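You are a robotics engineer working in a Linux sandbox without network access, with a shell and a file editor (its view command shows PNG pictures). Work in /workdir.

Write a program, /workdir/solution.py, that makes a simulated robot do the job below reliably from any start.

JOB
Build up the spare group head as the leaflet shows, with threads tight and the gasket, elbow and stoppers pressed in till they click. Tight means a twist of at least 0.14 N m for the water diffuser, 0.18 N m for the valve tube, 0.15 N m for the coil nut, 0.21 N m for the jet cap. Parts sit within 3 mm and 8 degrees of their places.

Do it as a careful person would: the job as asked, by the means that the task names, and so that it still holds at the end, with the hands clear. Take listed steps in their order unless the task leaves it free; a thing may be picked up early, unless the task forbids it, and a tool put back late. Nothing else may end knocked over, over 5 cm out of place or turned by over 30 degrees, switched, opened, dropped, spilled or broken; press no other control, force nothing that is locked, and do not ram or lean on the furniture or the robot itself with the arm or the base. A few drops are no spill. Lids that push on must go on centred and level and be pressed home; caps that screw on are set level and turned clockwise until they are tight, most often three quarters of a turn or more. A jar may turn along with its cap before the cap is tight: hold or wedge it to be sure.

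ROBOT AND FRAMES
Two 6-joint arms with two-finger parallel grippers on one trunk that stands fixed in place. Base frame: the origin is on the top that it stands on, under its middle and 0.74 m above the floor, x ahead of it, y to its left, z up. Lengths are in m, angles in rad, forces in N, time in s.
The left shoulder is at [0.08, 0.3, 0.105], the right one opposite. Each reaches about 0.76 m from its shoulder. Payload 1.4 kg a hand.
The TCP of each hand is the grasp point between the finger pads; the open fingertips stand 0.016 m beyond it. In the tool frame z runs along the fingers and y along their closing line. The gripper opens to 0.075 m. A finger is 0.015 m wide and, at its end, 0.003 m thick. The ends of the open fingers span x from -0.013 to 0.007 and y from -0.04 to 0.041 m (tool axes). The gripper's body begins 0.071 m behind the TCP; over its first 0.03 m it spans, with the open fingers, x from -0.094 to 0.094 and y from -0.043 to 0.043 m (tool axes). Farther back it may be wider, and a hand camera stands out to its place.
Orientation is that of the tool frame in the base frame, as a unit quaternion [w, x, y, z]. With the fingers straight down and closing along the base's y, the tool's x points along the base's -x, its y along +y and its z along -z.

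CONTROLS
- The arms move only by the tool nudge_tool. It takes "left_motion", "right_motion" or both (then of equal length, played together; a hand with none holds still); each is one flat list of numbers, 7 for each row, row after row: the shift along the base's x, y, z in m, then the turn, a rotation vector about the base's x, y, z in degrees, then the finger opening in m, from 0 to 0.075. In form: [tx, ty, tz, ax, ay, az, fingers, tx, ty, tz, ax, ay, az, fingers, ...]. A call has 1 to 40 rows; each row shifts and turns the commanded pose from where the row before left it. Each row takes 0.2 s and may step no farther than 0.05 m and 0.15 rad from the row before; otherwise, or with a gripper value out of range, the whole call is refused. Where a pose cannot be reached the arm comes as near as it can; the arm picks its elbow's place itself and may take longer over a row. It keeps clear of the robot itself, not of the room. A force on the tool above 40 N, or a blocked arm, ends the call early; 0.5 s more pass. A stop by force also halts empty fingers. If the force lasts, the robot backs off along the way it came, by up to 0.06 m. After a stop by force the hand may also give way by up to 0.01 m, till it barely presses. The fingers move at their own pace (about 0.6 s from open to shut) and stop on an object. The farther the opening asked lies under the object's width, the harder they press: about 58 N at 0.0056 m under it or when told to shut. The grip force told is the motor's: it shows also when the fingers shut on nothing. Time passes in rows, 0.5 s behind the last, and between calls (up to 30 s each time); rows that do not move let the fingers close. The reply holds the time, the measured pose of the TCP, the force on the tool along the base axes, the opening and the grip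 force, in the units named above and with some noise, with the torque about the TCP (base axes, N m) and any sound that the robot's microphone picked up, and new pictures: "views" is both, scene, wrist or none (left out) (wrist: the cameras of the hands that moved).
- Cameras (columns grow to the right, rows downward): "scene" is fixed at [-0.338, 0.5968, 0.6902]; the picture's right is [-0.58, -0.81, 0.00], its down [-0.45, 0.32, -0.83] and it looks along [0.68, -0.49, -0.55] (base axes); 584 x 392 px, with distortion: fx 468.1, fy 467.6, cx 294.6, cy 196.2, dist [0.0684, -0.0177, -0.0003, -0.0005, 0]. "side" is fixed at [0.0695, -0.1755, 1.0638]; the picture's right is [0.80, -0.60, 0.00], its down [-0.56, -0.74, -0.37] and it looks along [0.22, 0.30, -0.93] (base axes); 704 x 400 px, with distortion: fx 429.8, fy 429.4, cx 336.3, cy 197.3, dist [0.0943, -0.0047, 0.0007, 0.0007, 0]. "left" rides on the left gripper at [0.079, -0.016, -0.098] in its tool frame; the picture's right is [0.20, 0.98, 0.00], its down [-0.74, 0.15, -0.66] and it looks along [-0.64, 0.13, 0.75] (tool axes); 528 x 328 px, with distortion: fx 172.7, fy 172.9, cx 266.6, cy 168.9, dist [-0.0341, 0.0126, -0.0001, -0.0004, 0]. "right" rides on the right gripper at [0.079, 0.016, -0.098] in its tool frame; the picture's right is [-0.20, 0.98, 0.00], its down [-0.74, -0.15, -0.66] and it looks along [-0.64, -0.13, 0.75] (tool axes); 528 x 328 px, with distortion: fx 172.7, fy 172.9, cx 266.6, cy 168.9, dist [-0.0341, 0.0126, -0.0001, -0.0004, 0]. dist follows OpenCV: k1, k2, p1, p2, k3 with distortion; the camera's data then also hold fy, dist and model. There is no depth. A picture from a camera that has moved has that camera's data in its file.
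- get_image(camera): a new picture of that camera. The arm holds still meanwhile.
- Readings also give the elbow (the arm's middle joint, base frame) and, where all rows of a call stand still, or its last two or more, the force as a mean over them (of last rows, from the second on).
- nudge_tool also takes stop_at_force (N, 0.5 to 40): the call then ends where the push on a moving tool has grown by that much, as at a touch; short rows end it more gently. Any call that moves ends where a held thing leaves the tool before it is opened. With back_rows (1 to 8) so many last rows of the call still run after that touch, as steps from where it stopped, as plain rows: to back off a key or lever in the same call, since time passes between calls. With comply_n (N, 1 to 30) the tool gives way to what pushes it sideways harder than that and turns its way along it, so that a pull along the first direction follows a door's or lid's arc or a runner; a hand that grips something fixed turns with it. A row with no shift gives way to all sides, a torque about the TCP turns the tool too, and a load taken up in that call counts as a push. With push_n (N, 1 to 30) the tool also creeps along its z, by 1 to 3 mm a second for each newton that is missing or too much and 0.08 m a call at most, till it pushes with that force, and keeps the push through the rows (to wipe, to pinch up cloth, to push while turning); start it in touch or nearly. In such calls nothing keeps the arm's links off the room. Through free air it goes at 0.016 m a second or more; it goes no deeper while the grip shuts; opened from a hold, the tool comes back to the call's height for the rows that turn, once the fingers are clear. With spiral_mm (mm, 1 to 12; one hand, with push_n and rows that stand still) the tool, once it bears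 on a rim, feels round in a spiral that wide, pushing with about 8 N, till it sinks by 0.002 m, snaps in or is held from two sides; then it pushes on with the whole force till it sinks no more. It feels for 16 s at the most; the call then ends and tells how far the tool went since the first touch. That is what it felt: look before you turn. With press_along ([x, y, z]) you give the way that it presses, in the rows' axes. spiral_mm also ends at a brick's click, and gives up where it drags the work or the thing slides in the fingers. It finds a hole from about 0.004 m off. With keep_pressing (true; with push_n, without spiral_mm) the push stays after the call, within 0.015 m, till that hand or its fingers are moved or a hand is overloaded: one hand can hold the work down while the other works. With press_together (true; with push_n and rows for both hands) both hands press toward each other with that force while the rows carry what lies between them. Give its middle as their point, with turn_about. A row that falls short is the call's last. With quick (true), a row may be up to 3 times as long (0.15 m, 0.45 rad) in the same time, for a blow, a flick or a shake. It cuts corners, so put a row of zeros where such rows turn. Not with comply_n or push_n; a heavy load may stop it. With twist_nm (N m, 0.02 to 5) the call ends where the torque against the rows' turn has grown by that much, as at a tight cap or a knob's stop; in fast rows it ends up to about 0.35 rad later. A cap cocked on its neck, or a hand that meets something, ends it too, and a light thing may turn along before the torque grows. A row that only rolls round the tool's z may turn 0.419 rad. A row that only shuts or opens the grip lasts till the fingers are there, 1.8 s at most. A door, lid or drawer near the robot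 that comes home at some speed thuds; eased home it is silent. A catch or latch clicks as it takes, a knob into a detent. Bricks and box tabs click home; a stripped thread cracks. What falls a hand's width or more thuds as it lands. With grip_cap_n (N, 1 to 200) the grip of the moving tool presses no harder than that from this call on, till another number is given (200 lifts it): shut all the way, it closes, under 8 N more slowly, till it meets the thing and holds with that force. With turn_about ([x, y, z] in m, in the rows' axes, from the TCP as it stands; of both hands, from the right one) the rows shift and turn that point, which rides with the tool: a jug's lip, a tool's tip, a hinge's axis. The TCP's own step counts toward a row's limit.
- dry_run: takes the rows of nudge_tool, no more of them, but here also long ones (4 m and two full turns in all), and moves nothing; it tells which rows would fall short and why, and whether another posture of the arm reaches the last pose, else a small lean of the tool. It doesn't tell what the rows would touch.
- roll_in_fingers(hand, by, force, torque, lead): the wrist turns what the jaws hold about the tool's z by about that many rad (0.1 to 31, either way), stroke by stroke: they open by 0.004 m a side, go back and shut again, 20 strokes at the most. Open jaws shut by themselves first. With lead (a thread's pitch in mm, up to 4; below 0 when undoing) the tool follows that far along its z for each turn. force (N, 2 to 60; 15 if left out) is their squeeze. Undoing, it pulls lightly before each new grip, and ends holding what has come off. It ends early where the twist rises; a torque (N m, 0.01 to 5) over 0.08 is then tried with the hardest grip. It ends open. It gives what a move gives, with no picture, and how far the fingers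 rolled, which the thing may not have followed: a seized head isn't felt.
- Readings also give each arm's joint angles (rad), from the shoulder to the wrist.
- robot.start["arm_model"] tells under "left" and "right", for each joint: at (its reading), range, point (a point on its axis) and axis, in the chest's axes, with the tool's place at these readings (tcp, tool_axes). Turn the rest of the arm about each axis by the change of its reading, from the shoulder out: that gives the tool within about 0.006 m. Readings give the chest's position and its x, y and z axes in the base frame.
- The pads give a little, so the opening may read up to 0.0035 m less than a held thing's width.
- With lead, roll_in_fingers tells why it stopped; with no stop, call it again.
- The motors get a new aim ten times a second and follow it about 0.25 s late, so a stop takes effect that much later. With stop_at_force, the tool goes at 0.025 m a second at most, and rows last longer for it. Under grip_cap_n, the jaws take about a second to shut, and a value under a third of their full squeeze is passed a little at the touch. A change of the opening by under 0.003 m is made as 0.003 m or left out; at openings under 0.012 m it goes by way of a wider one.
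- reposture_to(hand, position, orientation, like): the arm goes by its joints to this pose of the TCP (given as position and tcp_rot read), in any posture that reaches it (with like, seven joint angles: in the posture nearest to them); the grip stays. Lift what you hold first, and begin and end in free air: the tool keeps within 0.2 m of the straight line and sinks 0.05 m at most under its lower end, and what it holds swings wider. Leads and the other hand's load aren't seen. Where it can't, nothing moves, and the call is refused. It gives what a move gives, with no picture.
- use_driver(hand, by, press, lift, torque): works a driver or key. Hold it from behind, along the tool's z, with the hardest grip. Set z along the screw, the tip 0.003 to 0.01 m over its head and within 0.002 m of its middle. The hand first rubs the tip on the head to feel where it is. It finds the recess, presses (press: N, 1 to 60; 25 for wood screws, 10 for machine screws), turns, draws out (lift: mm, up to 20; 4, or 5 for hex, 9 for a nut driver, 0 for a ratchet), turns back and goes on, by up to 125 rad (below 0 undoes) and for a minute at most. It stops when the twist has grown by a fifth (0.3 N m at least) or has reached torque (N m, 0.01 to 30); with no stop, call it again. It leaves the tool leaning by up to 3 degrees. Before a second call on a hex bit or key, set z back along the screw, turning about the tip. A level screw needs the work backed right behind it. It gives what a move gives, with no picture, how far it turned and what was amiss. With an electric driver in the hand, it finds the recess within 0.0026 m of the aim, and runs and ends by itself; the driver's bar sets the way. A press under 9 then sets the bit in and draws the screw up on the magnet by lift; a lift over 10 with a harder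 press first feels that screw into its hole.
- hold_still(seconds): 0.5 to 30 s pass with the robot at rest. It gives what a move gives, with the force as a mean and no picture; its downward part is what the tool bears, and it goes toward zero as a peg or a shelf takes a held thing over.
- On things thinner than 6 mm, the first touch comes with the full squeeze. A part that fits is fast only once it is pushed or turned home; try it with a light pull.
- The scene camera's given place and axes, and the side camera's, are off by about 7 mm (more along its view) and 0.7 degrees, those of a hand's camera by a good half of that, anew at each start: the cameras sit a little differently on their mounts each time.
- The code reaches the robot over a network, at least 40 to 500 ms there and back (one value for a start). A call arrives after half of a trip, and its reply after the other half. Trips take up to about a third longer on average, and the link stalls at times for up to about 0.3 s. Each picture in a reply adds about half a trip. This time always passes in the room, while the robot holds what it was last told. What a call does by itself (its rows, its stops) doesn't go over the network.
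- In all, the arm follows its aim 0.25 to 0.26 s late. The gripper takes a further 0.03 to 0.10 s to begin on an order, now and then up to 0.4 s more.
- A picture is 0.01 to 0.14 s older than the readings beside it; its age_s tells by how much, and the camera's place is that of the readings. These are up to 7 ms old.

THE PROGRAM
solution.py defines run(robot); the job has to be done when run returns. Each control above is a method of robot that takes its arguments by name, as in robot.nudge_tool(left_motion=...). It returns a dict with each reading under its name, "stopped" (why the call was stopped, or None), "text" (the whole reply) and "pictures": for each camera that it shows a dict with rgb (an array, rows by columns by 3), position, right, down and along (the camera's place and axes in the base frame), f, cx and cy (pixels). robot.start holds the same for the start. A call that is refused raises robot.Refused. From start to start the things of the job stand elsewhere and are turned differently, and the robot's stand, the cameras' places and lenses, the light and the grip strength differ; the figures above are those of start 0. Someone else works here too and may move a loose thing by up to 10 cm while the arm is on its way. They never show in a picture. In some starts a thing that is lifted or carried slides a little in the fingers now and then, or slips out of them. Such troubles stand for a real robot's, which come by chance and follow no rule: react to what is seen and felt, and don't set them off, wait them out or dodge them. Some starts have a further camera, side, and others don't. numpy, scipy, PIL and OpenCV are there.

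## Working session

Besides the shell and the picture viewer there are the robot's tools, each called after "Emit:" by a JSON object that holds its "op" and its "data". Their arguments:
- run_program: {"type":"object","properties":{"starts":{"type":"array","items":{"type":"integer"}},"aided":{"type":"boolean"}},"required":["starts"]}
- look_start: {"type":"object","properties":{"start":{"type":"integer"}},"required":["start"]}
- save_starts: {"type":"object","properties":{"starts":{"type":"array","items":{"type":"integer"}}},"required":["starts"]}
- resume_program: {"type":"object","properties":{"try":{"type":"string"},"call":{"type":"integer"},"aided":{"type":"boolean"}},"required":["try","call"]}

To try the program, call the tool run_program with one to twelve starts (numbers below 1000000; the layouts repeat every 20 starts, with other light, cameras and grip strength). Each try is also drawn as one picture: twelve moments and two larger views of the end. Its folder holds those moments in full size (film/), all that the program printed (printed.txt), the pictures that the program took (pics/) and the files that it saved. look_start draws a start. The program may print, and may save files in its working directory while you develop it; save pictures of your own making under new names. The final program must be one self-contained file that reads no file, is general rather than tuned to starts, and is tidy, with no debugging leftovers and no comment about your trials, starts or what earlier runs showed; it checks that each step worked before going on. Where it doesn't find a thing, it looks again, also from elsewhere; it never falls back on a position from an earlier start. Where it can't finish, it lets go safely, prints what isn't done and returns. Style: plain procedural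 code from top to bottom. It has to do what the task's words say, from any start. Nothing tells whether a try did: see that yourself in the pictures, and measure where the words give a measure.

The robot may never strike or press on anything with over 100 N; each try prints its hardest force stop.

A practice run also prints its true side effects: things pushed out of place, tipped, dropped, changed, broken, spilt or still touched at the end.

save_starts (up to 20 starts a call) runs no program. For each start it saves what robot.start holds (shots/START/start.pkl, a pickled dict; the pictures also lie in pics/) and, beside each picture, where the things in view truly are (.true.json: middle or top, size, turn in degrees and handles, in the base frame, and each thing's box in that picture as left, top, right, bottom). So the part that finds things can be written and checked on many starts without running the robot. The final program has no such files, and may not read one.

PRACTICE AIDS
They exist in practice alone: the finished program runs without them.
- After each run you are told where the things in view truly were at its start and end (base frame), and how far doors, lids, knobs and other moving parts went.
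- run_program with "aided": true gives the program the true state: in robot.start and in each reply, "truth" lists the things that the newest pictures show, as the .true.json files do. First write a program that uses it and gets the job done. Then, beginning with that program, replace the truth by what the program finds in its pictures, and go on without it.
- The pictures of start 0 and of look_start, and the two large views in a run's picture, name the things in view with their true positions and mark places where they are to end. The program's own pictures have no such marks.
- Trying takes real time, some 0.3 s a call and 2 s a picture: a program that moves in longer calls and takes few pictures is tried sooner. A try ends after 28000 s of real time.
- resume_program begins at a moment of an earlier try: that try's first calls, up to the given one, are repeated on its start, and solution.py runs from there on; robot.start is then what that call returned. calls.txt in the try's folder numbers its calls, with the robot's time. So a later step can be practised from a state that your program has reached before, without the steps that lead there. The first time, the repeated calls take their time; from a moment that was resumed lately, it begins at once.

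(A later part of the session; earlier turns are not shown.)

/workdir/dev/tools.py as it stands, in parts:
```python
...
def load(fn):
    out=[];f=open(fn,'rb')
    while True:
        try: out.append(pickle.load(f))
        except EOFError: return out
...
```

View /tmp/z.png

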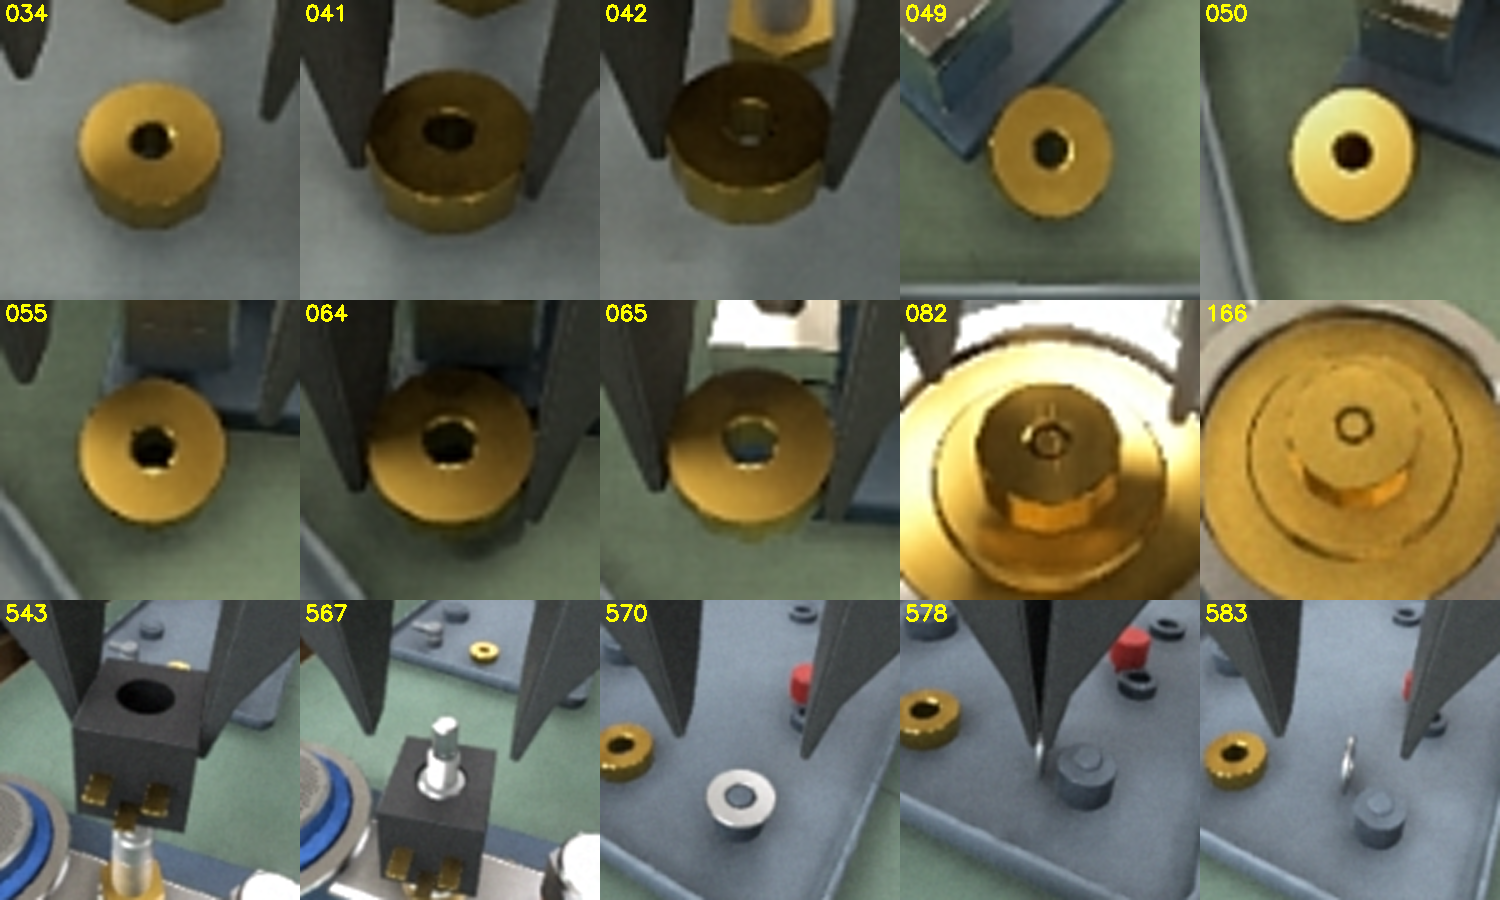

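```bash
cd /workdir; cat > /tmp/bp.py <<'E'
import json,numpy as np,cv2
def bp(n,x,y,z):
    c=json.load(open('runs/062_start94/pics/%s.json'%n))
    u,v=527-x,327-y
    p=cv2.undistortPoints(np.array([[[u,v]]],float),np.array([[c['f'],0,c['cx']],[0,c['fy'],c['cy']],[0,0,1]]),np.array(c['dist']))[0,0]
    d=p[0]*np.array(c['right'])+p[1]*np.array(c['down'])+np.array(c['along']);o=np.array(c['position'])
    return (1000*(o+d*(z-o[2])/d[2])).round(1),(1000*o).round(1),np.round(c['along'],2)
f=lambda X,Y,x0:(204+(X-x0)*0.4,130+(Y-600)*0.4)
print('peg',bp('570_left',*f(741,796,600),.02)); print('peg',bp('578_left',*f(1089,760,900),.02)); print('peg',bp('583_left',*f(1381,803,1200),.02))
print('nut',bp('570_left',*f(622,745,600),.016)); print('nut',bp('578_left',*f(927,710,900),.016)); print('nut',bp('583_left',*f(1234,752,1200),.016))
E
python /tmp/bp.py; cat > solution.py <<'E'
def run(robot):
    r=robot.get_image(camera='left')
    t=r.get('truth');t=t.get('things',t) if isinstance(t,dict) else t
    for x in t or []:
        if 'diffuser' in x['name']: print(x)
E
awk 'NR>=30 && NR<=42' runs/062_start95/calls.txt
```

```text
peg (array([ 235.8, -171.8,   20. ]), array([190.5, -79.3, 138.4]), array([ 0.39, -0.74, -0.54]))
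peg (array([ 222.8, -178.3,   20. ]), array([190.9, -80.6, 113.9]), array([ 0.4 , -0.75, -0.52]))
peg (array([ 223.1, -178.9,   20. ]), array([190. , -78.8, 140.8]), array([ 0.4 , -0.74, -0.54]))
nut (array([ 290.7, -170.7,   16. ]), array([190.5, -79.3, 138.4]), array([ 0.39, -0.74, -0.54]))
nut (array([ 284.8, -172.1,   16. ]), array([190.9, -80.6, 113.9]), array([ 0.4 , -0.75, -0.52]))
nut (array([ 285.8, -172.2,   16. ]), array([190. , -78.8, 140.8]), array([ 0.4 , -0.74, -0.54]))
30 98.1 s nudge_tool
31 99.9 s nudge_tool
32 102.2 s nudge_tool
33 103.7 s nudge_tool
34 105.1 s nudge_tool
35 106.2 s nudge_tool
36 110.5 s nudge_tool
37 114.1 s nudge_tool
38 117.7 s nudge_tool
39 121.8 s nudge_tool
40 122.9 s nudge_tool
41 124.7 s nudge_tool
42 125.8 s nudge_tool
```

Emit:
{"op": "resume_program", "data": {"try": "062_start95", "call": 60, "aided": true}}

```text
start 95: the program ran to its end; ended at 154 s after 1 calls; force stops 0; side effects: group diffuser is still touched; picture: runs/063_start95/film.png
truly, at the start (base frame, m): spare group head middle [0.233, 0.05, 0.028], turned 47.0 degrees; shower cup middle [0.253, 0.387, 0.016], turned -90.0 degrees; valve seal middle [0.243, 0.31, 0.02], turned -90.0 degrees; valve plunger middle [0.301, 0.307, 0.02], turned -90.0 degrees; solenoid coil middle [0.354, 0.275, 0.024], turned -90.0 degrees; coil washer middle [0.246, -0.167, 0.019], turned -90.0 degrees; flow jet middle [0.307, -0.244, 0.017], turned -86.0 degrees; jet strainer middle [0.312, -0.314, 0.017], turned 72.0 degrees; copper ring middle [0.356, -0.23, 0.019], turned -90.0 degrees; water diffuser middle [0.246, 0.253, 0.012], turned -90.0 degrees; blue gasket middle [0.343, 0.383, 0.01], turned -90.0 degrees; valve tube middle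 [0.301, 0.25, 0.041], turned -90.0 degrees; coil nut middle [0.301, -0.167, 0.011], turned -90.0 degrees; drain elbow middle [0.358, -0.167, 0.017], turned -90.0 degrees; jet cap middle [0.353, -0.303, 0.019], turned -90.0 degrees; red stopper middle [0.347, -0.39, 0.01], turned -175.0 degrees
truly, at the end (base frame, m): spare group head middle [0.233, 0.05, 0.028], turned 47.0 degrees; shower cup middle [0.253, 0.387, 0.016], turned -90.0 degrees; valve seal middle [0.243, 0.31, 0.02], turned -90.0 degrees; valve plunger middle [0.301, 0.307, 0.02], turned -90.0 degrees; solenoid coil middle [0.354, 0.275, 0.024], turned -90.0 degrees; coil washer middle [0.246, -0.167, 0.019], turned -90.0 degrees; flow jet middle [0.307, -0.244, 0.017], turned -86.0 degrees; jet strainer middle [0.312, -0.314, 0.017], turned 72.0 degrees; copper ring middle [0.356, -0.23, 0.019], turned -90.0 degrees; water diffuser middle [0.184, -0.002, 0.055], turned 85.0 degrees; blue gasket middle [0.343, 0.383, 0.01], turned -90.0 degrees; valve tube middle [0.301, 0.25, 0.041], turned -90.0 degrees; coil nut middle [0.301, -0.167, 0.011], turned -90.0 degrees; drain elbow middle [0.358, -0.167, 0.017], turned -90.0 degrees; jet cap middle [0.353, -0.303, 0.019], turned -90.0 degrees; red stopper middle [0.347, -0.39, 0.01], turned -175.0 degrees
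{'name': 'water diffuser', 'centre': [0.184, -0.002, 0.055], 'size': [0.03, 0.03, 0.012], 'yaw': 85.0, 'tilt': 161, 'foot_top_z': [0.043, 0.067]}
```

```bash
cd /workdir; ls; ls dev dev/src; wc -l dev/src/*; head -c 600 solution.py; cp dev/sol_062.py solution.py
```

```text
dev
pics
runs
shots
solution.py
start0
dev:
__pycache__
ba.py
ba3.pkl
bigba.py
both.sh
build.py
cal.py
crops.py
devlib.py
ed.py
fing.pkl
fing.py
fing2.py
kin.py
lg.py
m1.py
m2.pkl
m2.py
m3.py
m4.py
m5.pkl
m5.py
n.sh
s.sh
sheet.py
sol.py
sol_048.py
sol_059.py
sol_062.py
sol_dev.py
sol_v1.py
src
src_old1
src_old10
src_old11
src_old2
src_old3
src_old4
src_old5
src_old6
src_old7
src_old8
src_old9
t1.py
t10.py
t11.py
t12.py
t13.py
t14.py
t15.py
t16.py
t17.py
t18.py
t19.py
t2.py
t20.py
t21.py
t22.py
t23.py
t24.py
t25.py
t26.py
t27.py
t28.py
t29.py
t3.py
t30.py
t31.py
t32.py
t33.py
t34.py
t35.py
t36.py
t37.py
t38.py
t39.py
t4.py
t40.py
t41.py
t42.py
t43.py
t44.py
t45.py
t46.py
t47.py
t48.py
t49.py
t5.py
t50.py
t51.py
t52.py
t53.py
t54.py
t55.py
t56.py
t57.py
t58.py
t59.py
t6.py
t60.py
t61.py
t62.py
t63.py
t7.py
t8.py
t9.py
tools.py
tr.sh
vis.py

dev/src:
a_geometry.py
b_things.py
c_arms.py
d_pictures.py
e_room.py
f_survey.py
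f_tracing.py
g_handling.py
h_job.py
   192 dev/src/a_geometry.py
    96 dev/src/b_things.py
   283 dev/src/c_arms.py
   291 dev/src/d_pictures.py
   186 dev/src/e_room.py
   173 dev/src/f_survey.py
   327 dev/src/f_tracing.py
   634 dev/src/g_handling.py
   135 dev/src/h_job.py
  2317 total
def run(robot):
    r=robot.get_image(camera='left')
    t=r.get('truth');t=t.get('things',t) if isinstance(t,dict) else t
    for x in t or []:
        if 'diffuser' in x['name']: print(x)
```

```bash
cd /workdir; cat dev/src/h_job.py
```

```text
# ---------------------------------------------------------------- the job

def fetch(part):
    """Finds the part and takes it with a hand that can fit it, by way of the table if need be."""
    for _ in range(6):
        if part.pose is None:
            look_for(part)
        part.last = middle_of(part)
        part.how = SimpleNamespace(**{**vars(part.step), **LYING_GRIPS.get(lies(part) and part.name, {})})
        plan = None if needs_righting(part) else plan_carry(part, seats(part), approach_of(part.how) + 8)
        direct = plan is not None and plan.cost < 45
        if not direct:
            plan = plan_relay(part)
        note(" plan", job.robot.n, plan.hand.name, "cost %.1f lean %.0f" % (plan.cost, 180 - tilt_of(plan.hold)), "direct" if direct else plan.target[:3, 3])  #dev
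        if pick_up(plan.hand, part, plan.hold):
            if direct:
                return plan.hand, inv(body_pose("head")) @ plan.target
            put_down(plan.hand, plan.target)
    raise Trouble("the %s could not be fetched" % part.name)


def add_to_head(part):
    """Makes a fitted part a piece of the head's shape."""
    how = part.how
    for solid in SHAPES[part.name]:
        points = moved(how.seat, rim_points(solid))
        low, high = points.min(0), points.max(0)
        if how.keyed:
            job.added.append(box(low[0], high[0], low[1], high[1], low[2], high[2], "", solid.hole))
        else:
            edges = solid.edges.replace("b", "") if solid.corners is None else ""
            job.added.append(disc(solid.radius, low[2], high[2], edges, solid.hole, *how.seat[:2, 3]))
    job.parts = [other for other in job.parts if other is not part]


def back_off(hand, part):
    """Stops pushing, opens the fingers unless they hold the part, and lifts the hand."""
    for _ in range(3):
        try:
            move(hand, where(hand), pace=6, rest=4)
            if hand.held is not None and opening(hand) < part.how.width - 5:
                part.last, hand.held = where(hand)[:3, 3], None
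            if hand.held is None:
                play(hand, [], min(75, max(opening(hand), part.how.width) + 8), rest=3)
            return withdraw(hand, np.clip(200 - where(hand)[2, 3], 0, 25))
        except (Trouble, job.robot.Refused):
            continue


def back_off_both(part):
    for hand in job.hands:
        if not parked(hand) or hand.held is not None:
            back_off(hand, part)


def recover(part):
    """Gets the hands clear after a step that went wrong, and notes whether the part has been lost."""
    back_off_both(part)
    if part.misses > 1 or part.leads:
        part.misses, part.placed, part.pose = 0, False, None
    if job.head_lost:
        job.head_lost = False
        find_again("head")


def fit_part(part):
    """One step of the leaflet. After a mishap it goes on from wherever the part then is."""
    how, hand, seat, refused = part.how, None, None, 0
    for attempt in range(10):
        try:
            if attempt:
                recover(part)
            if hand is not None and hand.held is not None and (seat is None or refused > 1 or part.askew):
                set_aside(hand)
            if part.placed and attempt and not part.clicked:
                inspect(part, [])
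            if not part.placed:
                if hand is None or hand.held is None:
                    hand, seat, refused = None, None, 0
                    hand, seat = fetch(part)
                refused += 1
                insert(hand, seat)
            if how.collar:
                hand = centre(part)
            if how.press is not None and not part.clicked:
                hand = press(part)
            if how.torque:
                screw(part)
            elif not part.clicked:
                inspect(part, [new_view(hand, withdraw(hand, 30, rest=2, views="wrist"))])
            return add_to_head(part)
        except (Trouble, job.robot.Refused) as trouble:
            note("TROUBLE", job.robot.n, trouble, true_local(part.name))  #dev
            hand = next((one for one in job.hands if one.held is not None), hand)
            reason = trouble
    back_off_both(part)
    raise Trouble(reason)


def start_job(robot):
    job.robot, job.reply, job.clicks, job.added, job.head_lost = robot, dict(robot.start), 0, [], False
    start_calibration()
    job.hands = [new_hand("left", 0), new_hand("right", 1)]
    job.parts = [SimpleNamespace(name=how.name, step=how, how=how, pose=None, last=MIDDLE, seen_closely=False, handled=False,
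                                 deeper=0, askew=False, placed=False, turned=0, misses=0, clicked=False, votes=None,
                                 rivals=[], leads=[])
                 for how in LEAFLET]


def finish():
    """Puts down what a hand still holds and takes both hands away from the work."""
    for hand in job.hands:
        if hand.held is not None:
            set_aside(hand)
    for hand in job.hands:
        park(hand)


def run(robot):
    start_job(robot)
    try:
        survey()
        for part in list(job.parts):
            STEP(part)  #dev
            fit_part(part)
            DONE(part)  #dev
        print("The group head is built up.")
    except (Trouble, robot.Refused) as trouble:
        print("Stopped because %s. Not fitted: %s." % (trouble, ", ".join(part.name for part in job.parts)))
    try:
        finish()
    except (Trouble, robot.Refused) as trouble:
        print("The hands could not be put away: %s." % trouble)
```

```bash
cd /workdir; cat dev/src/g_handling.py | sed -n 1,330p
```

```text
# ---------------------------------------------------------------- planning a carry

TOPPLE = 112


def lies(part):
    return abs(part.pose[2, 2]) < 0.7


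def upturned(part):
    return part.pose[2, 2] <= -0.7


def is_thin(part):
    return height_of(part.name) < 4


def leans_for(part):
    """The angles between the fingers and the part's axis that are worth trying."""
    if upturned(part):
        return [side * lean for side in (1, -1) for lean in (140, 146, 152)]
    if lies(part):
        return [side * lean for side in (1, -1) for lean in (45, 50, 55, 60, 65, 70, 80, 90, 100, 115, 130)
                if lean < 70 or not part.how.keyed]
    return [0, 5, 10, 15, 20, 25, 30, 35, 40, -10, -20]


def grips(part, lean, lift, rolls=(0,)):
    """The tool's poses, in the part's frame, in which it may hold the part; rolled round its axis if it lies."""
    how, headings = part.how, np.arange(0, 360, 10)
    if lies(part) and how.keyed:
        headings = 90 * round(bearing(part.pose[2, :2]) / 90) + np.array([0, 180])
    elif lies(part):
        headings = bearing(part.pose[2, :2]) + np.add.outer([0, 180], rolls).ravel()
    elif how.turn == 180:
        headings = np.add.outer([90, 270], span(30, 15)).ravel()
    elif how.turn:
        headings = np.arange(0, 360, how.turn) + 90
    return np.array([posture([0, how.middle, how.hold], heading, lean) @ at(0, aside, how.depth - TIP - lift)
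                     for heading in headings for aside in {how.aside, -how.aside}])


def pick_strain(hand, part, poses):
    return strain(hand, poses, min(75, part.how.width + 9), 30)


def place_strain(hand, part, poses, rise):
    return strain(hand, at(z=4) @ poses, part.how.width + 5, rise)


def pick_costs(hand, part):
    """For each lean of the tool, the grips with which the hand can take the part, and their costs."""
    choices = []
    for lean in leans_for(part):
        for lift in (0, 1.5, 3, 4.5):
            holds = grips(part, lean, lift, span(24, 8))
            cost = pick_strain(hand, part, part.pose @ holds) + 2 * lift
            if part.how.keyed:
                cost += np.abs([wrap(yaw_of(hold) - 90, part.how.turn) for hold in holds]) / 4
            usable = np.flatnonzero(np.isfinite(cost)) if part.how.keyed else np.argsort(cost)[:1]
            choices += [(cost[index], holds[index]) for index in usable if np.isfinite(cost[index])]
            if np.isfinite(cost.min()):
                break
    return sorted(choices, key=lambda choice: choice[0])


def tipped_under(name, tilt, hold):
    """A part's pose on a level top, tipped by this angle and spun so that the grip is above it."""
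    return resting(name, tilt, -bearing(hold[:2, 2]))


def needs_righting(part):
    return upturned(part) or lies(part) and part.how.keyed


def let_go_in(part, hold):
    """The pose to let the part go in, relative to the one it comes to rest in. An upturned part is tipped only so far
    that it falls on its side, and a keyed one that lies is raised only so far that it falls on its foot."""
    if upturned(part):
        return inv(on_its_side(part.name)) @ tipped_under(part.name, TOPPLE, hold)
    return at(yaw=bearing(hold[:2, 2])) @ tipped_under(part.name, 20, hold) if needs_righting(part) else at()


def plan_carry(part, targets, rise, onward=0):
    """The least awkward way to take the part to one of the targets, coming down on it from this height."""
    best = SimpleNamespace(cost=np.inf)
    for hand in job.hands:
        map_room(hand, part)
        for pick, hold in pick_costs(hand, part):
            if pick < best.cost:
                ends = targets @ let_go_in(part, hold)
                cost = pick + place_strain(hand, part, ends @ hold, rise) + onward
                if cost.min() < best.cost:
                    best = SimpleNamespace(cost=cost.min(), hand=hand, hold=hold, target=ends[cost.argmin()])
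    return best


def seats(part):
    """The poses in which the fingers may leave the part on the head."""
    how = part.how
    return np.array([body_pose("head") @ how.seat @ at(z=how.drop, yaw=yaw) for yaw in range(0, 1 if how.keyed else 360, 10)])


def approach_of(how):
    """From how high above the place where it is let go a part is brought down on the head."""
    return how.entry - how.seat[2, 3] - how.drop + 3


def resting_places(part, level):
    """Poses on the bare table, well clear of everything, for a part that rests at the origin in the level pose."""
    map_room(job.hands[0], part)
    places = grid(np.arange(150, 420, 25), np.arange(-300, 301, 25), [0])
    room = cv2.distanceTransform(((job.heights[0] == 0) & job.bare).astype("u1"), cv2.DIST_L2, 3) * CELL
    places = places[nearest(room, cells(places)) > girth_of(part.name) + 18]
    return np.array([at(*place, yaw) @ level for place in places for yaw in range(0, 360, 20)]).reshape(-1, 4, 4)


def plan_relay(part):
    """A carry to a place on the table from which the part can then be fitted."""
    level = at(*-middle_of(part)[:2], -lowest_of(part.name, part.pose)) @ part.pose
    if upturned(part):
        level = on_its_side(part.name)
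    elif part.how.keyed:
        level = at()
    later, poses = SimpleNamespace(how=part.step, pose=level), resting_places(part, level)
    onward = np.full(len(poses), np.inf)
    for hand, lean in itertools.product(job.hands if len(poses) else [], leans_for(later)):
        map_room(hand, part)
        for hold in grips(later, lean, 3 if is_thin(part) else 1.5)[:None if lies(later) or part.how.keyed else 1]:
            fitting = place_strain(hand, later, seats(part) @ hold, approach_of(part.how) + 8).min()
            if fitting < np.inf:
                onward = np.minimum(onward, fitting + pick_strain(hand, later, poses @ hold))
    plan = plan_carry(part, poses[onward < np.inf], 30, onward[onward < np.inf]) if np.isfinite(onward).any() else None
    if plan is None or plan.cost == np.inf:
        part.pose = None
        raise Trouble("neither arm can bring the %s to the head" % part.name)
    return plan


# ---------------------------------------------------------------- picking up and putting down

def refit(view, part, guess):
    """Fits a resting part in a close picture; it may have shifted and turned."""
    view.blockers = loose(part) + rims()
    found = polish([view], part.name, guess, 4)
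    if found.match < 0.35:
        farther = polish([view], part.name, guess, 10)
        found = farther if farther.match > found.match + 0.15 else found
    found.turn = np.degrees(untwist(found.pose @ inv(guess))[5])
    found.pose = at(*found.pose[:3, 3], found.turn) @ frame(guess[:3, :3], 0)
    return found


def sight_part(view, part):
    """Fits a resting part at the height at which the same picture shows the tray or the head."""
    body = max(BODIES, key=lambda body: in_sight(view, body))
    view.blockers = loose(part)
    shift = observe(view, body) if in_sight(view, body) > 0.1 else None
    place = part.pose[:3, 3]
    return refit(view, part, part.pose if shift is None else at(*moved(shift, place) - place) @ part.pose)


def rests_otherwise(view, part, found):
    """Whether this close picture is clearly for one of the rivals of the part's pose, which then replaces it."""
    best = max((refit(view, part, pose) for pose in part.rivals), key=lambda one: one.match, default=found)
    note("  rivals", len(part.rivals), round(best.match, 2)) if part.rivals else None  #dev
    part.rivals = []
    if best.match > max(found.match + 0.15, 0.3):
        part.pose = best.pose
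    return part.pose is best.pose


def vote_yaw(view, part, pose):
    """Adds this picture's say on how a keyed part is turned to that of the earlier ones. Returns the correction."""
    yaws, shifts, merits = span(12, 1), [at(*shift) for shift in grid(span(1, 0.5), span(1, 0.5))], []
    for yaw in yaws:
        turned = pose @ at(yaw=yaw)
        total, count = scores([view], SHAPES[part.name], turned, turned @ shifts, 1)
        merits.append((total - count / 10).max())
    part.votes += np.maximum(merits - np.max(merits), -10)
    best = round(np.average(yaws, weights=np.exp(part.votes / 3)))
    part.votes = np.roll(part.votes, -best)
    return at(yaw=best)


def tips_over_foot(part, tool, width):
    """How far the fingertips are above the part's lowest point."""
    tips = [[x, side * width / 2, z] for x, z in ((0, TIP), (7, 10), (-7, 7.4)) for side in (1, -1)]
    return moved(tool, tips)[:, 2].min() - lowest_of(part.name, part.pose)


def come_down(hand, goal):
    """Brings the open fingers down round a part without leaning on anything."""
    move(hand, goal, pace=5)
    settle(hand, goal, 0.7, 3)
    lower(hand, goal, 2, 7)


def feel_top(hand, part, hold):
    """Stands the open fingertips on the top beside a low part, which tells its true height, and centres them on it.
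    They stay on the top only if the part is thin."""
    for again in range(4):
        lower(hand, raised(part.pose @ hold, -12), 4, 7.5)
        view = look(hand)
        gap = tips_over_foot(part, view.tool, view.width)
        perched = gap > 5.5 and again < 3
        part.pose = raised(part.pose, 0 if perched else gap)
        found = refit(view, part, part.pose)
        DEBUG(view, part, found, "feel %.1f" % gap)  #dev
        part.pose = found.pose if found.match > 0.2 else part.pose
        goal = part.pose @ hold
        if is_thin(part) and not perched and norm((goal - view.tool)[:2, 3]) < (1.5, 2, 2.5, 99)[again]:
            break
        above = raised(goal, max(0, height_over(hand, goal)) + 5)
        move(hand, raised(where(hand), 5), above, pace=6)
        settle(hand, above, 0.7, 3)
        if not is_thin(part) and not perched:
            come_down(hand, goal)
            break


def holds_part(hand, part):
    return part.how.width - 5 < opening(hand) < part.how.width * 1.16 + 2


def fit_in_fingers(view, part, hold, before):
    """Fits the part between the shut fingers. They have centred it, and may have taken it along as the arm crept."""
    crept, fits = np.clip((view.tool - before)[:3, 3], [-5, -5, 0], 5), []
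    for share in (0, 0.5, 1) if norm(crept) > 1 else (0,):
        grip = inv(view.tool) @ at(*share * crept) @ part.pose
        guess = view.tool @ at(y=(inv(hold) - grip)[1, 3]) @ grip
        held = carry_twist(inv(guess) @ frame(view.tool[:3, :3], guess[:3, 3]))
        doubt = held @ spread(0.8, 0.2, 0.3, 0.2, 0.5, 4 if part.how.turn == 60 else 0.5) @ held.T
        fits.append(fit([view], SHAPES[part.name], guess, doubt))
        fits[-1].merit = fits[-1].match - 0.04 * share
    note("  crept", crept.round(1), [round(found.match, 2) for found in fits])  #dev
    return max(fits, key=lambda found: found.merit)


def pick_up(hand, part, hold):
    """Takes the part. Returns False without touching it if it lies otherwise than the grip was planned for."""
    how = part.how
    travel(hand, raised(part.pose @ hold, 32), min(75, how.width + 12))
    note_sag(hand)
    view = look(hand, raised(part.pose @ hold, 32), pace=8)
    found = sight_part(view, part)
    DEBUG(view, part, found, "pick")  #dev
    if rests_otherwise(view, part, found):
        return False
    trusted, part.seen_closely = part.seen_closely, False
    if found.match < 0.2 and not trusted:
        part.pose = None
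        raise Trouble("the %s is not where it was" % part.name)
    shifted = norm(found.pose[:3, 3] - part.pose[:3, 3])
    part.pose = found.pose if found.match > 0.1 else part.pose
    if found.match > 0.2 and (abs(found.turn) > 15 or shifted > 9):
        return False
    if how.keyed:
        part.votes = np.zeros(25)
        part.pose = part.pose @ vote_yaw(view, part, part.pose)
    goal = raised(part.pose @ hold, -part.deeper)
    settle(hand, raised(goal, 12), 0.7, 3)
    on_peg = is_thin(part) and part.pose[2, 3] > support(middle_of(part)) + 6
    if tips_over_foot(part, goal, how.width) < 4 and not on_peg and (is_thin(part) or tilt_of(part.pose) > 45):
        feel_top(hand, part, hold)
    else:
        come_down(hand, goal)
    before = where(hand)
    view = look(hand, width=0, rest=8, grip_cap_n=how.squeeze)
    note("  gripped", job.robot.n, round(opening(hand), 1), job.reply[hand.name + "_grasp_force"], (where(hand)[:3, 3] - goal[:3, 3]).round(1))  #dev
    if not holds_part(hand, part):
        part.deeper = min(part.deeper + 1.5, 3) * on_peg
        part.pose = part.pose if part.deeper else None
        raise Trouble("the fingers missed the %s" % part.name)
    found = fit_in_fingers(view, part, hold, before)
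    if how.keyed:
        found.pose = found.pose @ vote_yaw(view, part, found.pose)
    DEBUG(view, part, found, "low")  #dev
    hand.held, part.grip, part.pose, part.handled = part, inv(view.tool) @ found.pose, None, True
    part.askew, part.leads = False, []
    view = new_view(hand, withdraw(hand, 32, rest=2, views="wrist"))
    if found.match < 0.2:
        part.grip = inv(view.tool) @ best_shift(view, part, view.tool @ part.grip, span(7, 0.5))
    see_load(hand, view)
    return True


def best_shift(view, part, pose, aheads, slides=()):
    """The pose of a gripped part, shifted along the pads or down them if the picture clearly shows it there."""
    ahead = at(yaw=yaw_of(view.tool))[:3, 0]
    shifts = [way * ahead for way in np.r_[0, aheads]] + [[0, 0, -slide] for slide in slides]
    total, count = scores([view], SHAPES[part.name], pose, [at(*shift) @ pose for shift in shifts])
    merits = total / (count + 10)
    DEBUG(view, part, SimpleNamespace(pose=pose, match=merits[0], count=count[0]), "%s %s:%.2f" % ("held" if len(slides) else "shut", np.round([np.dot(shifts[merits.argmax()], ahead), shifts[merits.argmax()][2]], 1), merits.max()))  #dev
    return at(*shifts[merits.argmax()]) @ pose if merits.max() > np.clip(0.25, merits[0] + 0.1, merits[0] + 0.18) else pose


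def see_load(hand, view):
    """Checks that the part is still in the fingers, and follows it if it sits otherwise in them than believed."""
    part = hand.held
    if not holds_part(hand, part):
        raise Trouble("the %s has slipped out" % part.name)
    pose = best_shift(view, part, view.tool @ part.grip, np.arange(-1.5, 3.6, 0.5), np.arange(2, 12, 0.5))
    part.grip = inv(view.tool) @ (pose @ vote_yaw(view, part, pose) if part.how.keyed else pose)


def see_tilt(hand, view):
    """Checks that a ring has not tipped in the fingers."""
    part = hand.held
    middle, tilts = at(*moved(part.grip, [0, 0, part.how.hold])), span(63, 9)
    holds = [middle @ twist([0, 0, 0, 0, np.radians(tilt), 0]) @ inv(middle) @ part.grip for tilt in tilts]
    view.blockers = [([solid for solid in built() if solid.radius < 11], body_pose("head"))]
    merits = [fit([view], SHAPES[part.name], view.tool @ hold, spread(1, 1, 1, 1, 1, 0.01)).match for hold in holds]
    note("  tilts", np.round(merits, 2), true_local(part.name))  #dev
    if abs(tilts[np.argmax(merits)]) > 25 and max(merits) > merits[len(tilts) // 2] + 0.1:
        part.grip, part.askew = holds[np.argmax(merits)], True
        raise Trouble("the %s has tipped in the fingers" % part.name)


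def release(hand, by=8):
    """Takes the strain off and opens the fingers; a little higher up if they have no room to open."""
    part, width = hand.held, opening(hand)
    for again in range(3):
        if again:
            play(hand, [], 0, rest=4)
        relax(hand)
        if again:
            settle(hand, raised(where(hand), 3.5), 1, 3)
```

```bash
cd /workdir; cat dev/src/g_handling.py | sed -n 330,640p
```

```text
            settle(hand, raised(where(hand), 3.5), 1, 3)
        part.pose, hand.held = where(hand) @ part.grip, None
        part.last = middle_of(part)
        play(hand, [], min(75, width + by), rest=3)
        note("  open", job.robot.n, round(opening(hand) - width, 1), true_local(part.name))  #dev
        if opening(hand) > width + 4 or part.clicked:
            break


def put_down(hand, pose):
    part = hand.held
    see_load(hand, new_view(hand, travel(hand, raised(pose, 32) @ inv(part.grip), rest=2, views="wrist")))
    settle(hand, raised(pose, 12) @ inv(part.grip), 1, 3)
    lower(hand, raised(pose, -5) @ inv(part.grip))
    release(hand, 20)
    part.pose = at(*part.pose[:2, 3] - pose[:2, 3]) @ pose if tilt_of(pose) < 10 else None
    withdraw(hand, 35)


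def set_aside(hand):
    """Puts the held part down on the table, upright if the arm can manage that."""
    part, hold = hand.held, inv(hand.held.grip)
    for tilt in (0, 90, TOPPLE, 180):
        level = SimpleNamespace(name=part.name, pose=tipped_under(part.name, tilt, hold))
        poses = resting_places(part, raised(level.pose, max(0, -tips_over_foot(level, level.pose @ hold, opening(hand)))))
        map_room(hand, part)
        cost = place_strain(hand, part, poses @ hold, 30) + norm(poses[:, :3, 3] - where(hand)[:3, 3], axis=1) / 50
        if np.isfinite(cost).any():
            put_down(hand, poses[cost.argmin()])
            part.pose = None
            return
    raise Trouble("there is no place to put the %s down" % part.name)


# ---------------------------------------------------------------- fitting

WIGGLES = [5.5, 7.5, 9, 10.5, 12, 13.5, 15]


def line_up(hand, seat):
    """Brings the held part over its seat, which is given in the head's frame. Returns the tool's goal on the seat."""
    part, rise = hand.held, approach_of(hand.held.how)
    goal = body_pose("head") @ seat @ inv(part.grip)
    travel(hand, in_reach(hand, raised(goal, rise + 14)))
    for height in (rise + 14, rise + 1):
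        note_sag(hand)
        view = look(hand, in_reach(hand, raised(goal, height)), pace=8)
        see_load(hand, view)
        view.blockers = [(SHAPES[part.name], view.tool @ part.grip)] + loose()
        goal = sight_head(view) @ seat @ inv(part.grip)
    settle(hand, raised(goal, rise), 0.5)
    note("  over", job.robot.n, true_local(part.name))  #dev
    return goal


def push(hand, goal, most, lowest=-7):
    """Bears down until something clicks, the force is this great or the tool this low. Tells whether it clicked."""
    clicks = job.clicks
    for _ in range(25):
        sink(hand, goal, 5)
        note("  push", job.robot.n, (where(hand)[:3, 3] - goal[:3, 3]).round(1), force(hand), true_local(job.current.name))  #dev
        if job.clicks > clicks or norm(force(hand)) > most or height_over(hand, goal) < lowest:
            break
    return job.clicks > clicks


def work_down(hand, goal):
    """Lowers the held part lightly, circling ever wider wherever it is held up. Returns the goal beneath it."""
    part, spot, heights = hand.held, goal, [np.inf]
    how, stage, most_lag = part.how, *((2.5, 4) if is_thin(part) else (4, 5))
    entry = approach_of(how) - 3
    ease_down(hand, raised(goal, entry + 3))
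    while len(heights) <= len(WIGGLES):
        if height_over(hand, goal) > entry + 4:
            ease_down(hand, raised(goal, entry + 3))
        lower(hand, raised(spot, 0 if how.press else -3), stage, most_lag)
        height, beneath = height_over(hand, goal), at(*(where(hand) - goal)[:2, 3]) @ goal
        note("  held up", job.robot.n, (where(hand)[:3, 3] - goal[:3, 3]).round(1), "lag %.1f" % lag(hand)[2], true_local(part.name))  #dev
        if not holds_part(hand, part):
            raise Trouble("the %s has slipped out" % part.name)
        jiggled = len(heights) > 2 and norm((beneath - goal)[:2, 3]) < max(5.5, girth_of(part.name) * is_thin(part))
        caught = how.snug and len(heights) > 1 and height < min(heights[1], entry + 0.5) - 1.2
        if caught or height < how.slack + part.deeper + how.jiggle * jiggled:
            return beneath
        spot = beneath if len(heights) > 1 and height < min(heights[-1] - 1, entry + 1) else spot
        heights = [height] if height < heights[0] - 3 else heights + [height]
        wiggle(hand, WIGGLES[min(len(heights), len(WIGGLES)) - 1])
    raise Trouble("the %s does not go on" % part.name)


def snap_in(hand, goal):
    """Pushes the held part home. If it does not click it may stand beside its hole, which is then felt for."""
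    if push(hand, goal, 33):
        return
    relax(hand)
    level = where(hand)
    lower(hand, raised(level, -8), 4, 5)
    for radius in WIGGLES[2:6]:
        wiggle(hand, radius)
        lower(hand, raised(level, -8), 4, 5)
        note("  feel round", job.robot.n, (where(hand)[:3, 3] - level[:3, 3]).round(1), true_local(job.current.name))  #dev
        if height_over(hand, level) < -3:
            push(hand, raised(where(hand), -2), 33)
            break


def insert(hand, seat):
    """Brings the held part on its seat, pushes it home if it is a tight fit, and lets it go."""
    part, clicks = hand.held, job.clicks
    goal = work_down(hand, line_up(hand, seat))
    if part.how.snug:
        push(hand, goal, 24, 1)
    elif part.how.press == 0 and job.clicks == clicks:
        snap_in(hand, goal)
        if job.clicks == clicks and height_over(hand, goal) > 3:
            raise Trouble("the %s does not go in" % part.name)
    if is_thin(part):
        see_tilt(hand, look(hand))
    part.placed, part.clicked, part.turned = True, job.clicks > clicks, 0
    release(hand)
    if part.how.press == 0 and not part.clicked:
        raise Trouble("the %s has not clicked" % part.name)


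def on_seat(views, part):
    """How well the pictures show the part on its seat, and at which height above it they show it best."""
    shape, seat = SHAPES[part.name], body_pose("head") @ part.how.seat
    seat = seat @ at(yaw=yaw_of(inv(seat) @ part.pose))
    rises, shifts, merits = np.arange(-2, part.how.entry - part.how.seat[2, 3] + 3), grid([-1, 0, 1], [-1, 0, 1]), []
    for view in views:
        view.blockers = [(built(), body_pose("head"))]
    for rise in rises:
        total, count = scores(views, shape, raised(seat, rise), [at(*shift, rise) @ seat for shift in shifts])
        merits.append((total / (count + 10) - 0.03 * norm(shifts, axis=1)).max())
    note("  hue", hue(views, part.name, seat[None]))  #dev
    best, seated = np.argmax(merits), np.max(np.array(merits)[rises < part.how.drop + 4])
    [DEBUG(view, part, SimpleNamespace(pose=raised(seat, rises[best]), match=merits[best], count=0), "insp %d" % rises[best]) for view in views[-2:]]  #dev
    note("  inspect", np.round(merits[:14], 2), true_local(part.name))  #dev
    return SimpleNamespace(seated=seated, match=merits[best], pose=raised(seat, rises[best]),
                           merit=seated + 0.35 * hue(views, part.name, seat[None])[0])


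def inspect(part, views):
    """Checks that a part that was let go sits on its seat, with more pictures if these leave a doubt."""
    place = moved(body_pose("head") @ part.how.seat, [0, 0, height_of(part.name) / 2])
    for view in views:
        view.blockers = [(SHAPES[part.name], body_pose("head") @ part.how.seat)] + loose(part)
        view.camera = inv(sight_head(view) @ inv(body_pose("head"))) @ view.camera
    found = on_seat(views, part)
    if found.seated > 0.2 and found.merit > LIKELY and found.match < found.seated + 0.1:
        return
    more = look_around([place], (-60, 60))
    for view in more:
        view.camera = inv(sight_head(view) @ inv(body_pose("head"))) @ view.camera
    found = on_seat(views + more, part)
    if found.match > max(0.25, found.seated + 0.1):
        part.placed, part.pose = False, found.pose
        raise Trouble("the %s sits too high" % part.name)
    elsewhere = candidates(views + more, part, place, 130)[:1] if found.match < 0.2 else []
    note("  elsewhere", round(found.merit, 2), [(one.pose[:3, 3].round(), round(one.merit, 2)) for one in elsewhere])  #dev
    if found.merit < 0.27 or any(one.merit > SURE for one in elsewhere):
        part.placed, part.pose = False, None
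        part.last = next((one.pose[:3, 3] for one in elsewhere if one.merit > LIKELY), place)
        raise Trouble("the %s has fallen off" % part.name)


def sweep(hand, part, width):
    """How far the hand can turn a part on the head clockwise in one stroke, and the pose to begin in."""
    best, how = SimpleNamespace(worth=0, stroke=0), part.how
    map_room(hand, part)
    for lean in (0, 10, 20, 30):
        poses = np.array([at(*part.pose[:3, 3]) @ posture([0, 0, how.hold], -heading, lean) @ at(z=how.depth - TIP)
                          for heading in range(0, 360, 5)])
        roll = np.degrees(solve_arm(hand, poses)[:, 5])
        free = np.isfinite(strain(hand, at(z=3) @ poses, width, 0)) & (np.abs(roll) < 110)
        for first in np.flatnonzero(free):
            stroke = 5 * (np.roll(free, -first).argmin() - 1)
            if stroke - 2 * lean > best.worth:
                best = SimpleNamespace(worth=stroke - 2 * lean, stroke=stroke, start=poses[first])
        if best.stroke >= 60:
            break
    return best


def room_to_turn(hand, part, width):
    plan = sweep(hand, part, width)
    if plan.stroke < 15:
        raise Trouble("there is no room to turn the %s" % part.name)
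    return plan


def turning(hand, place, angles, lead=0):
    """The commands that turn the tool clockwise about an upright axis, sinking by the lead for each degree."""
    read_true = read_pose(hand) @ inv(where(hand))
    pivot = moved(read_true, place) - offset(hand)[:3]
    return [at(*pivot - [0, 0, lead * angle]) @ frame(rotation(-np.radians(angle) * read_true[:3, 2]), 0) @ at(*-pivot) @ hand.aim
            for angle in angles]


def tighten(hand, place, aim):
    """Turns on in small steps as long as the part resists, up to this torque. Returns the most that it withstood."""
    felt = [0]
    for count in range(14):
        felt.append(play(hand, turning(hand, place, [2]), rest=1)[hand.name + "_wrist_torque"][2])
        if sum(felt[-3:]) / 3 > aim or count > 4 and max(felt[-2:]) < 0.17:
            break
    note("  tighten", np.round(felt, 2), true_local(job.current.name), true_local("solenoid coil") + true_local("valve tube") if job.current.name == "coil nut" else "")  #dev
    return np.convolve(felt, np.ones(3) / 3).max()


def stroke(hand, part, angle):
    """Grips the part and turns it by this angle, slowly near the thread's end. Tells whether it has come tight."""
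    how, heading = part.how, yaw_of(where(hand))
    play(hand, [], 0, rest=5, grip_cap_n=200)
    if not holds_part(hand, part):
        part.misses += 1
        raise Trouble("the fingers missed the %s" % part.name)
    fast = np.clip(how.thread - 130 - part.turned, 0, angle) // 20 * 20
    poses = turning(hand, part.pose[:3, 3], [*np.arange(20, fast + 1, 20), *np.arange(fast + 4, angle + 1, 4)],
                    how.drop / how.thread)
    reply = play(hand, [raised(pose, -1.5 * (part.turned < 300)) for pose in poses], twist_nm=0.17)
    note("  stroke", job.robot.n, hand.name, round(part.turned), angle, (where(hand)[:3, 3] - part.pose[:3, 3]).round(1), round(opening(hand), 1), job.reply[hand.name + "_wrist_torque"], true_local(part.name), true_local("solenoid coil") if part.name == "coil nut" else "")  #dev
    tight = reply["stopped"] and tighten(hand, part.pose[:3, 3], how.torque + how.spare) > how.torque + min(how.spare, 0.13)
    part.turned += max(20, (heading - yaw_of(where(hand)) + 60) % 360 - 60)
    if reply["stopped"]:
        relax(hand)
    play(hand, [], how.width + 12, rest=2)
    return tight


def hover(part, rise, width):
    """Brings the open hand that has most room to turn over a part on the head. Returns it, and the seat as it sees it."""
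    seat = body_pose("head") @ part.how.seat
    part.pose = raised(seat, rise)
    hand = max(job.hands, key=lambda hand: sweep(hand, part, width).worth - norm(where(hand)[:3, 3] - seat[:3, 3]) / 10)
    above = max(25, part.how.entry - part.how.seat[2, 3] - rise + 8)
    goal = in_reach(hand, raised(room_to_turn(hand, part, width).start, above))
    view = new_view(hand, travel(hand, goal, width, rest=2, views="wrist"))
    view.blockers = [(SHAPES[part.name], part.pose)] + loose(part)
    seat = sight_head(view) @ part.how.seat
    part.pose = raised(seat, rise)
    settle(hand, in_reach(hand, raised(room_to_turn(hand, part, width).start, 12)), 1, 2)
    return hand, seat


def centre(part):
    """Shuts the fingers on a ring and its seat, which is just as wide, from two sides, so that it drops over the boss."""
    width = part.how.width + 16
    hand, seat = hover(part, 0, width)
    plan, pivot = room_to_turn(hand, part, width), at(*seat[:3, 3])
    for angle in (0, 90) if plan.stroke >= 90 else (0, plan.stroke) * 2:
        goal = pivot @ at(yaw=-angle) @ inv(pivot) @ plan.start
        swivel(hand, raised(goal, 1))
        settle(hand, goal, 1, 3)
        play(hand, [], 0, rest=6, grip_cap_n=25)
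        note("  centre", job.robot.n, angle, round(opening(hand), 1), true_local(part.name))  #dev
        play(hand, [], width, rest=3)
    note("  centred", true_local(part.name))  #dev
    return hand


def screw(part):
    """Turns a part that sits on its thread clockwise, stroke by stroke, until it is tight. Returns the hand."""
    how, width, lead = part.how, part.how.width + 12, part.how.drop / part.how.thread
    last, stalls = max(how.thread, part.turned) + 1000, 0
    hand, seat = hover(part, max(0, how.drop - lead * part.turned), width)
    while part.turned < last:
        part.pose = raised(seat, max(0, how.drop - lead * part.turned))
        plan = room_to_turn(hand, part, width)
        swivel(hand, raised(plan.start, 1))
        settle(hand, plan.start, 1, 3)
        stalls = stalls + 1 if stroke(hand, part, plan.stroke) else 0
        if stalls > (0 if part.turned > how.thread - 100 else 2):
            note("  tight after", round(part.turned))  #dev
            return hand
    raise Trouble("the %s did not come tight" % part.name)


def press(part):
    """Pushes a part that lies on its seat home with the fingertips, from up to three sides. Returns the hand.
    Over the gasket they first spread from the inside, which frees it if it hangs on the cup's edge."""
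    how, choices, tried = part.how, [], []
    top = how.seat @ at(z=height_of(part.name))
    for hand, lean in itertools.product(job.hands, (0, 10, 20, 30, 40)):
        map_room(hand, part)
        poses = np.array([top @ posture([0, 0, 0], heading, lean) @ at(z=-TIP) for heading in range(0, 360, 10)])
        cost = strain(hand, at(z=12) @ body_pose("head") @ poses, how.press, 20) + 2 * parked(hand) + lean / 3
        choices += [(one, hand, pose) for one, pose in zip(cost, poses) if one < np.inf]
    for _, hand, pose in sorted(choices, key=lambda choice: choice[0]):
        if all(abs(wrap(yaw_of(pose) - heading, 180)) > 50 for heading in tried):
            tried.append(yaw_of(pose))
            view = new_view(hand, travel(hand, raised(body_pose("head") @ pose, 30), max(how.press, 40), rest=2, views="wrist"))
            view.blockers = [(SHAPES[part.name], part.pose)] + loose(part)
            goal = sight_head(view) @ pose
            play(hand, [], min(how.press, 36), rest=3)
            settle(hand, raised(goal, 14))
            play(hand, [], how.press, rest=3)
            part.clicked = push(hand, goal, 22 if how.snug else 33)
            home = part.clicked or how.snug and height_over(hand, goal) < 2.5
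            withdraw(hand, 15)
            if home:
                return hand
    if how.press == 0 and not tried:
        part.placed, part.pose = False, raised(body_pose("head") @ how.seat, 1)
    raise Trouble("the %s did not go home" % part.name)
```

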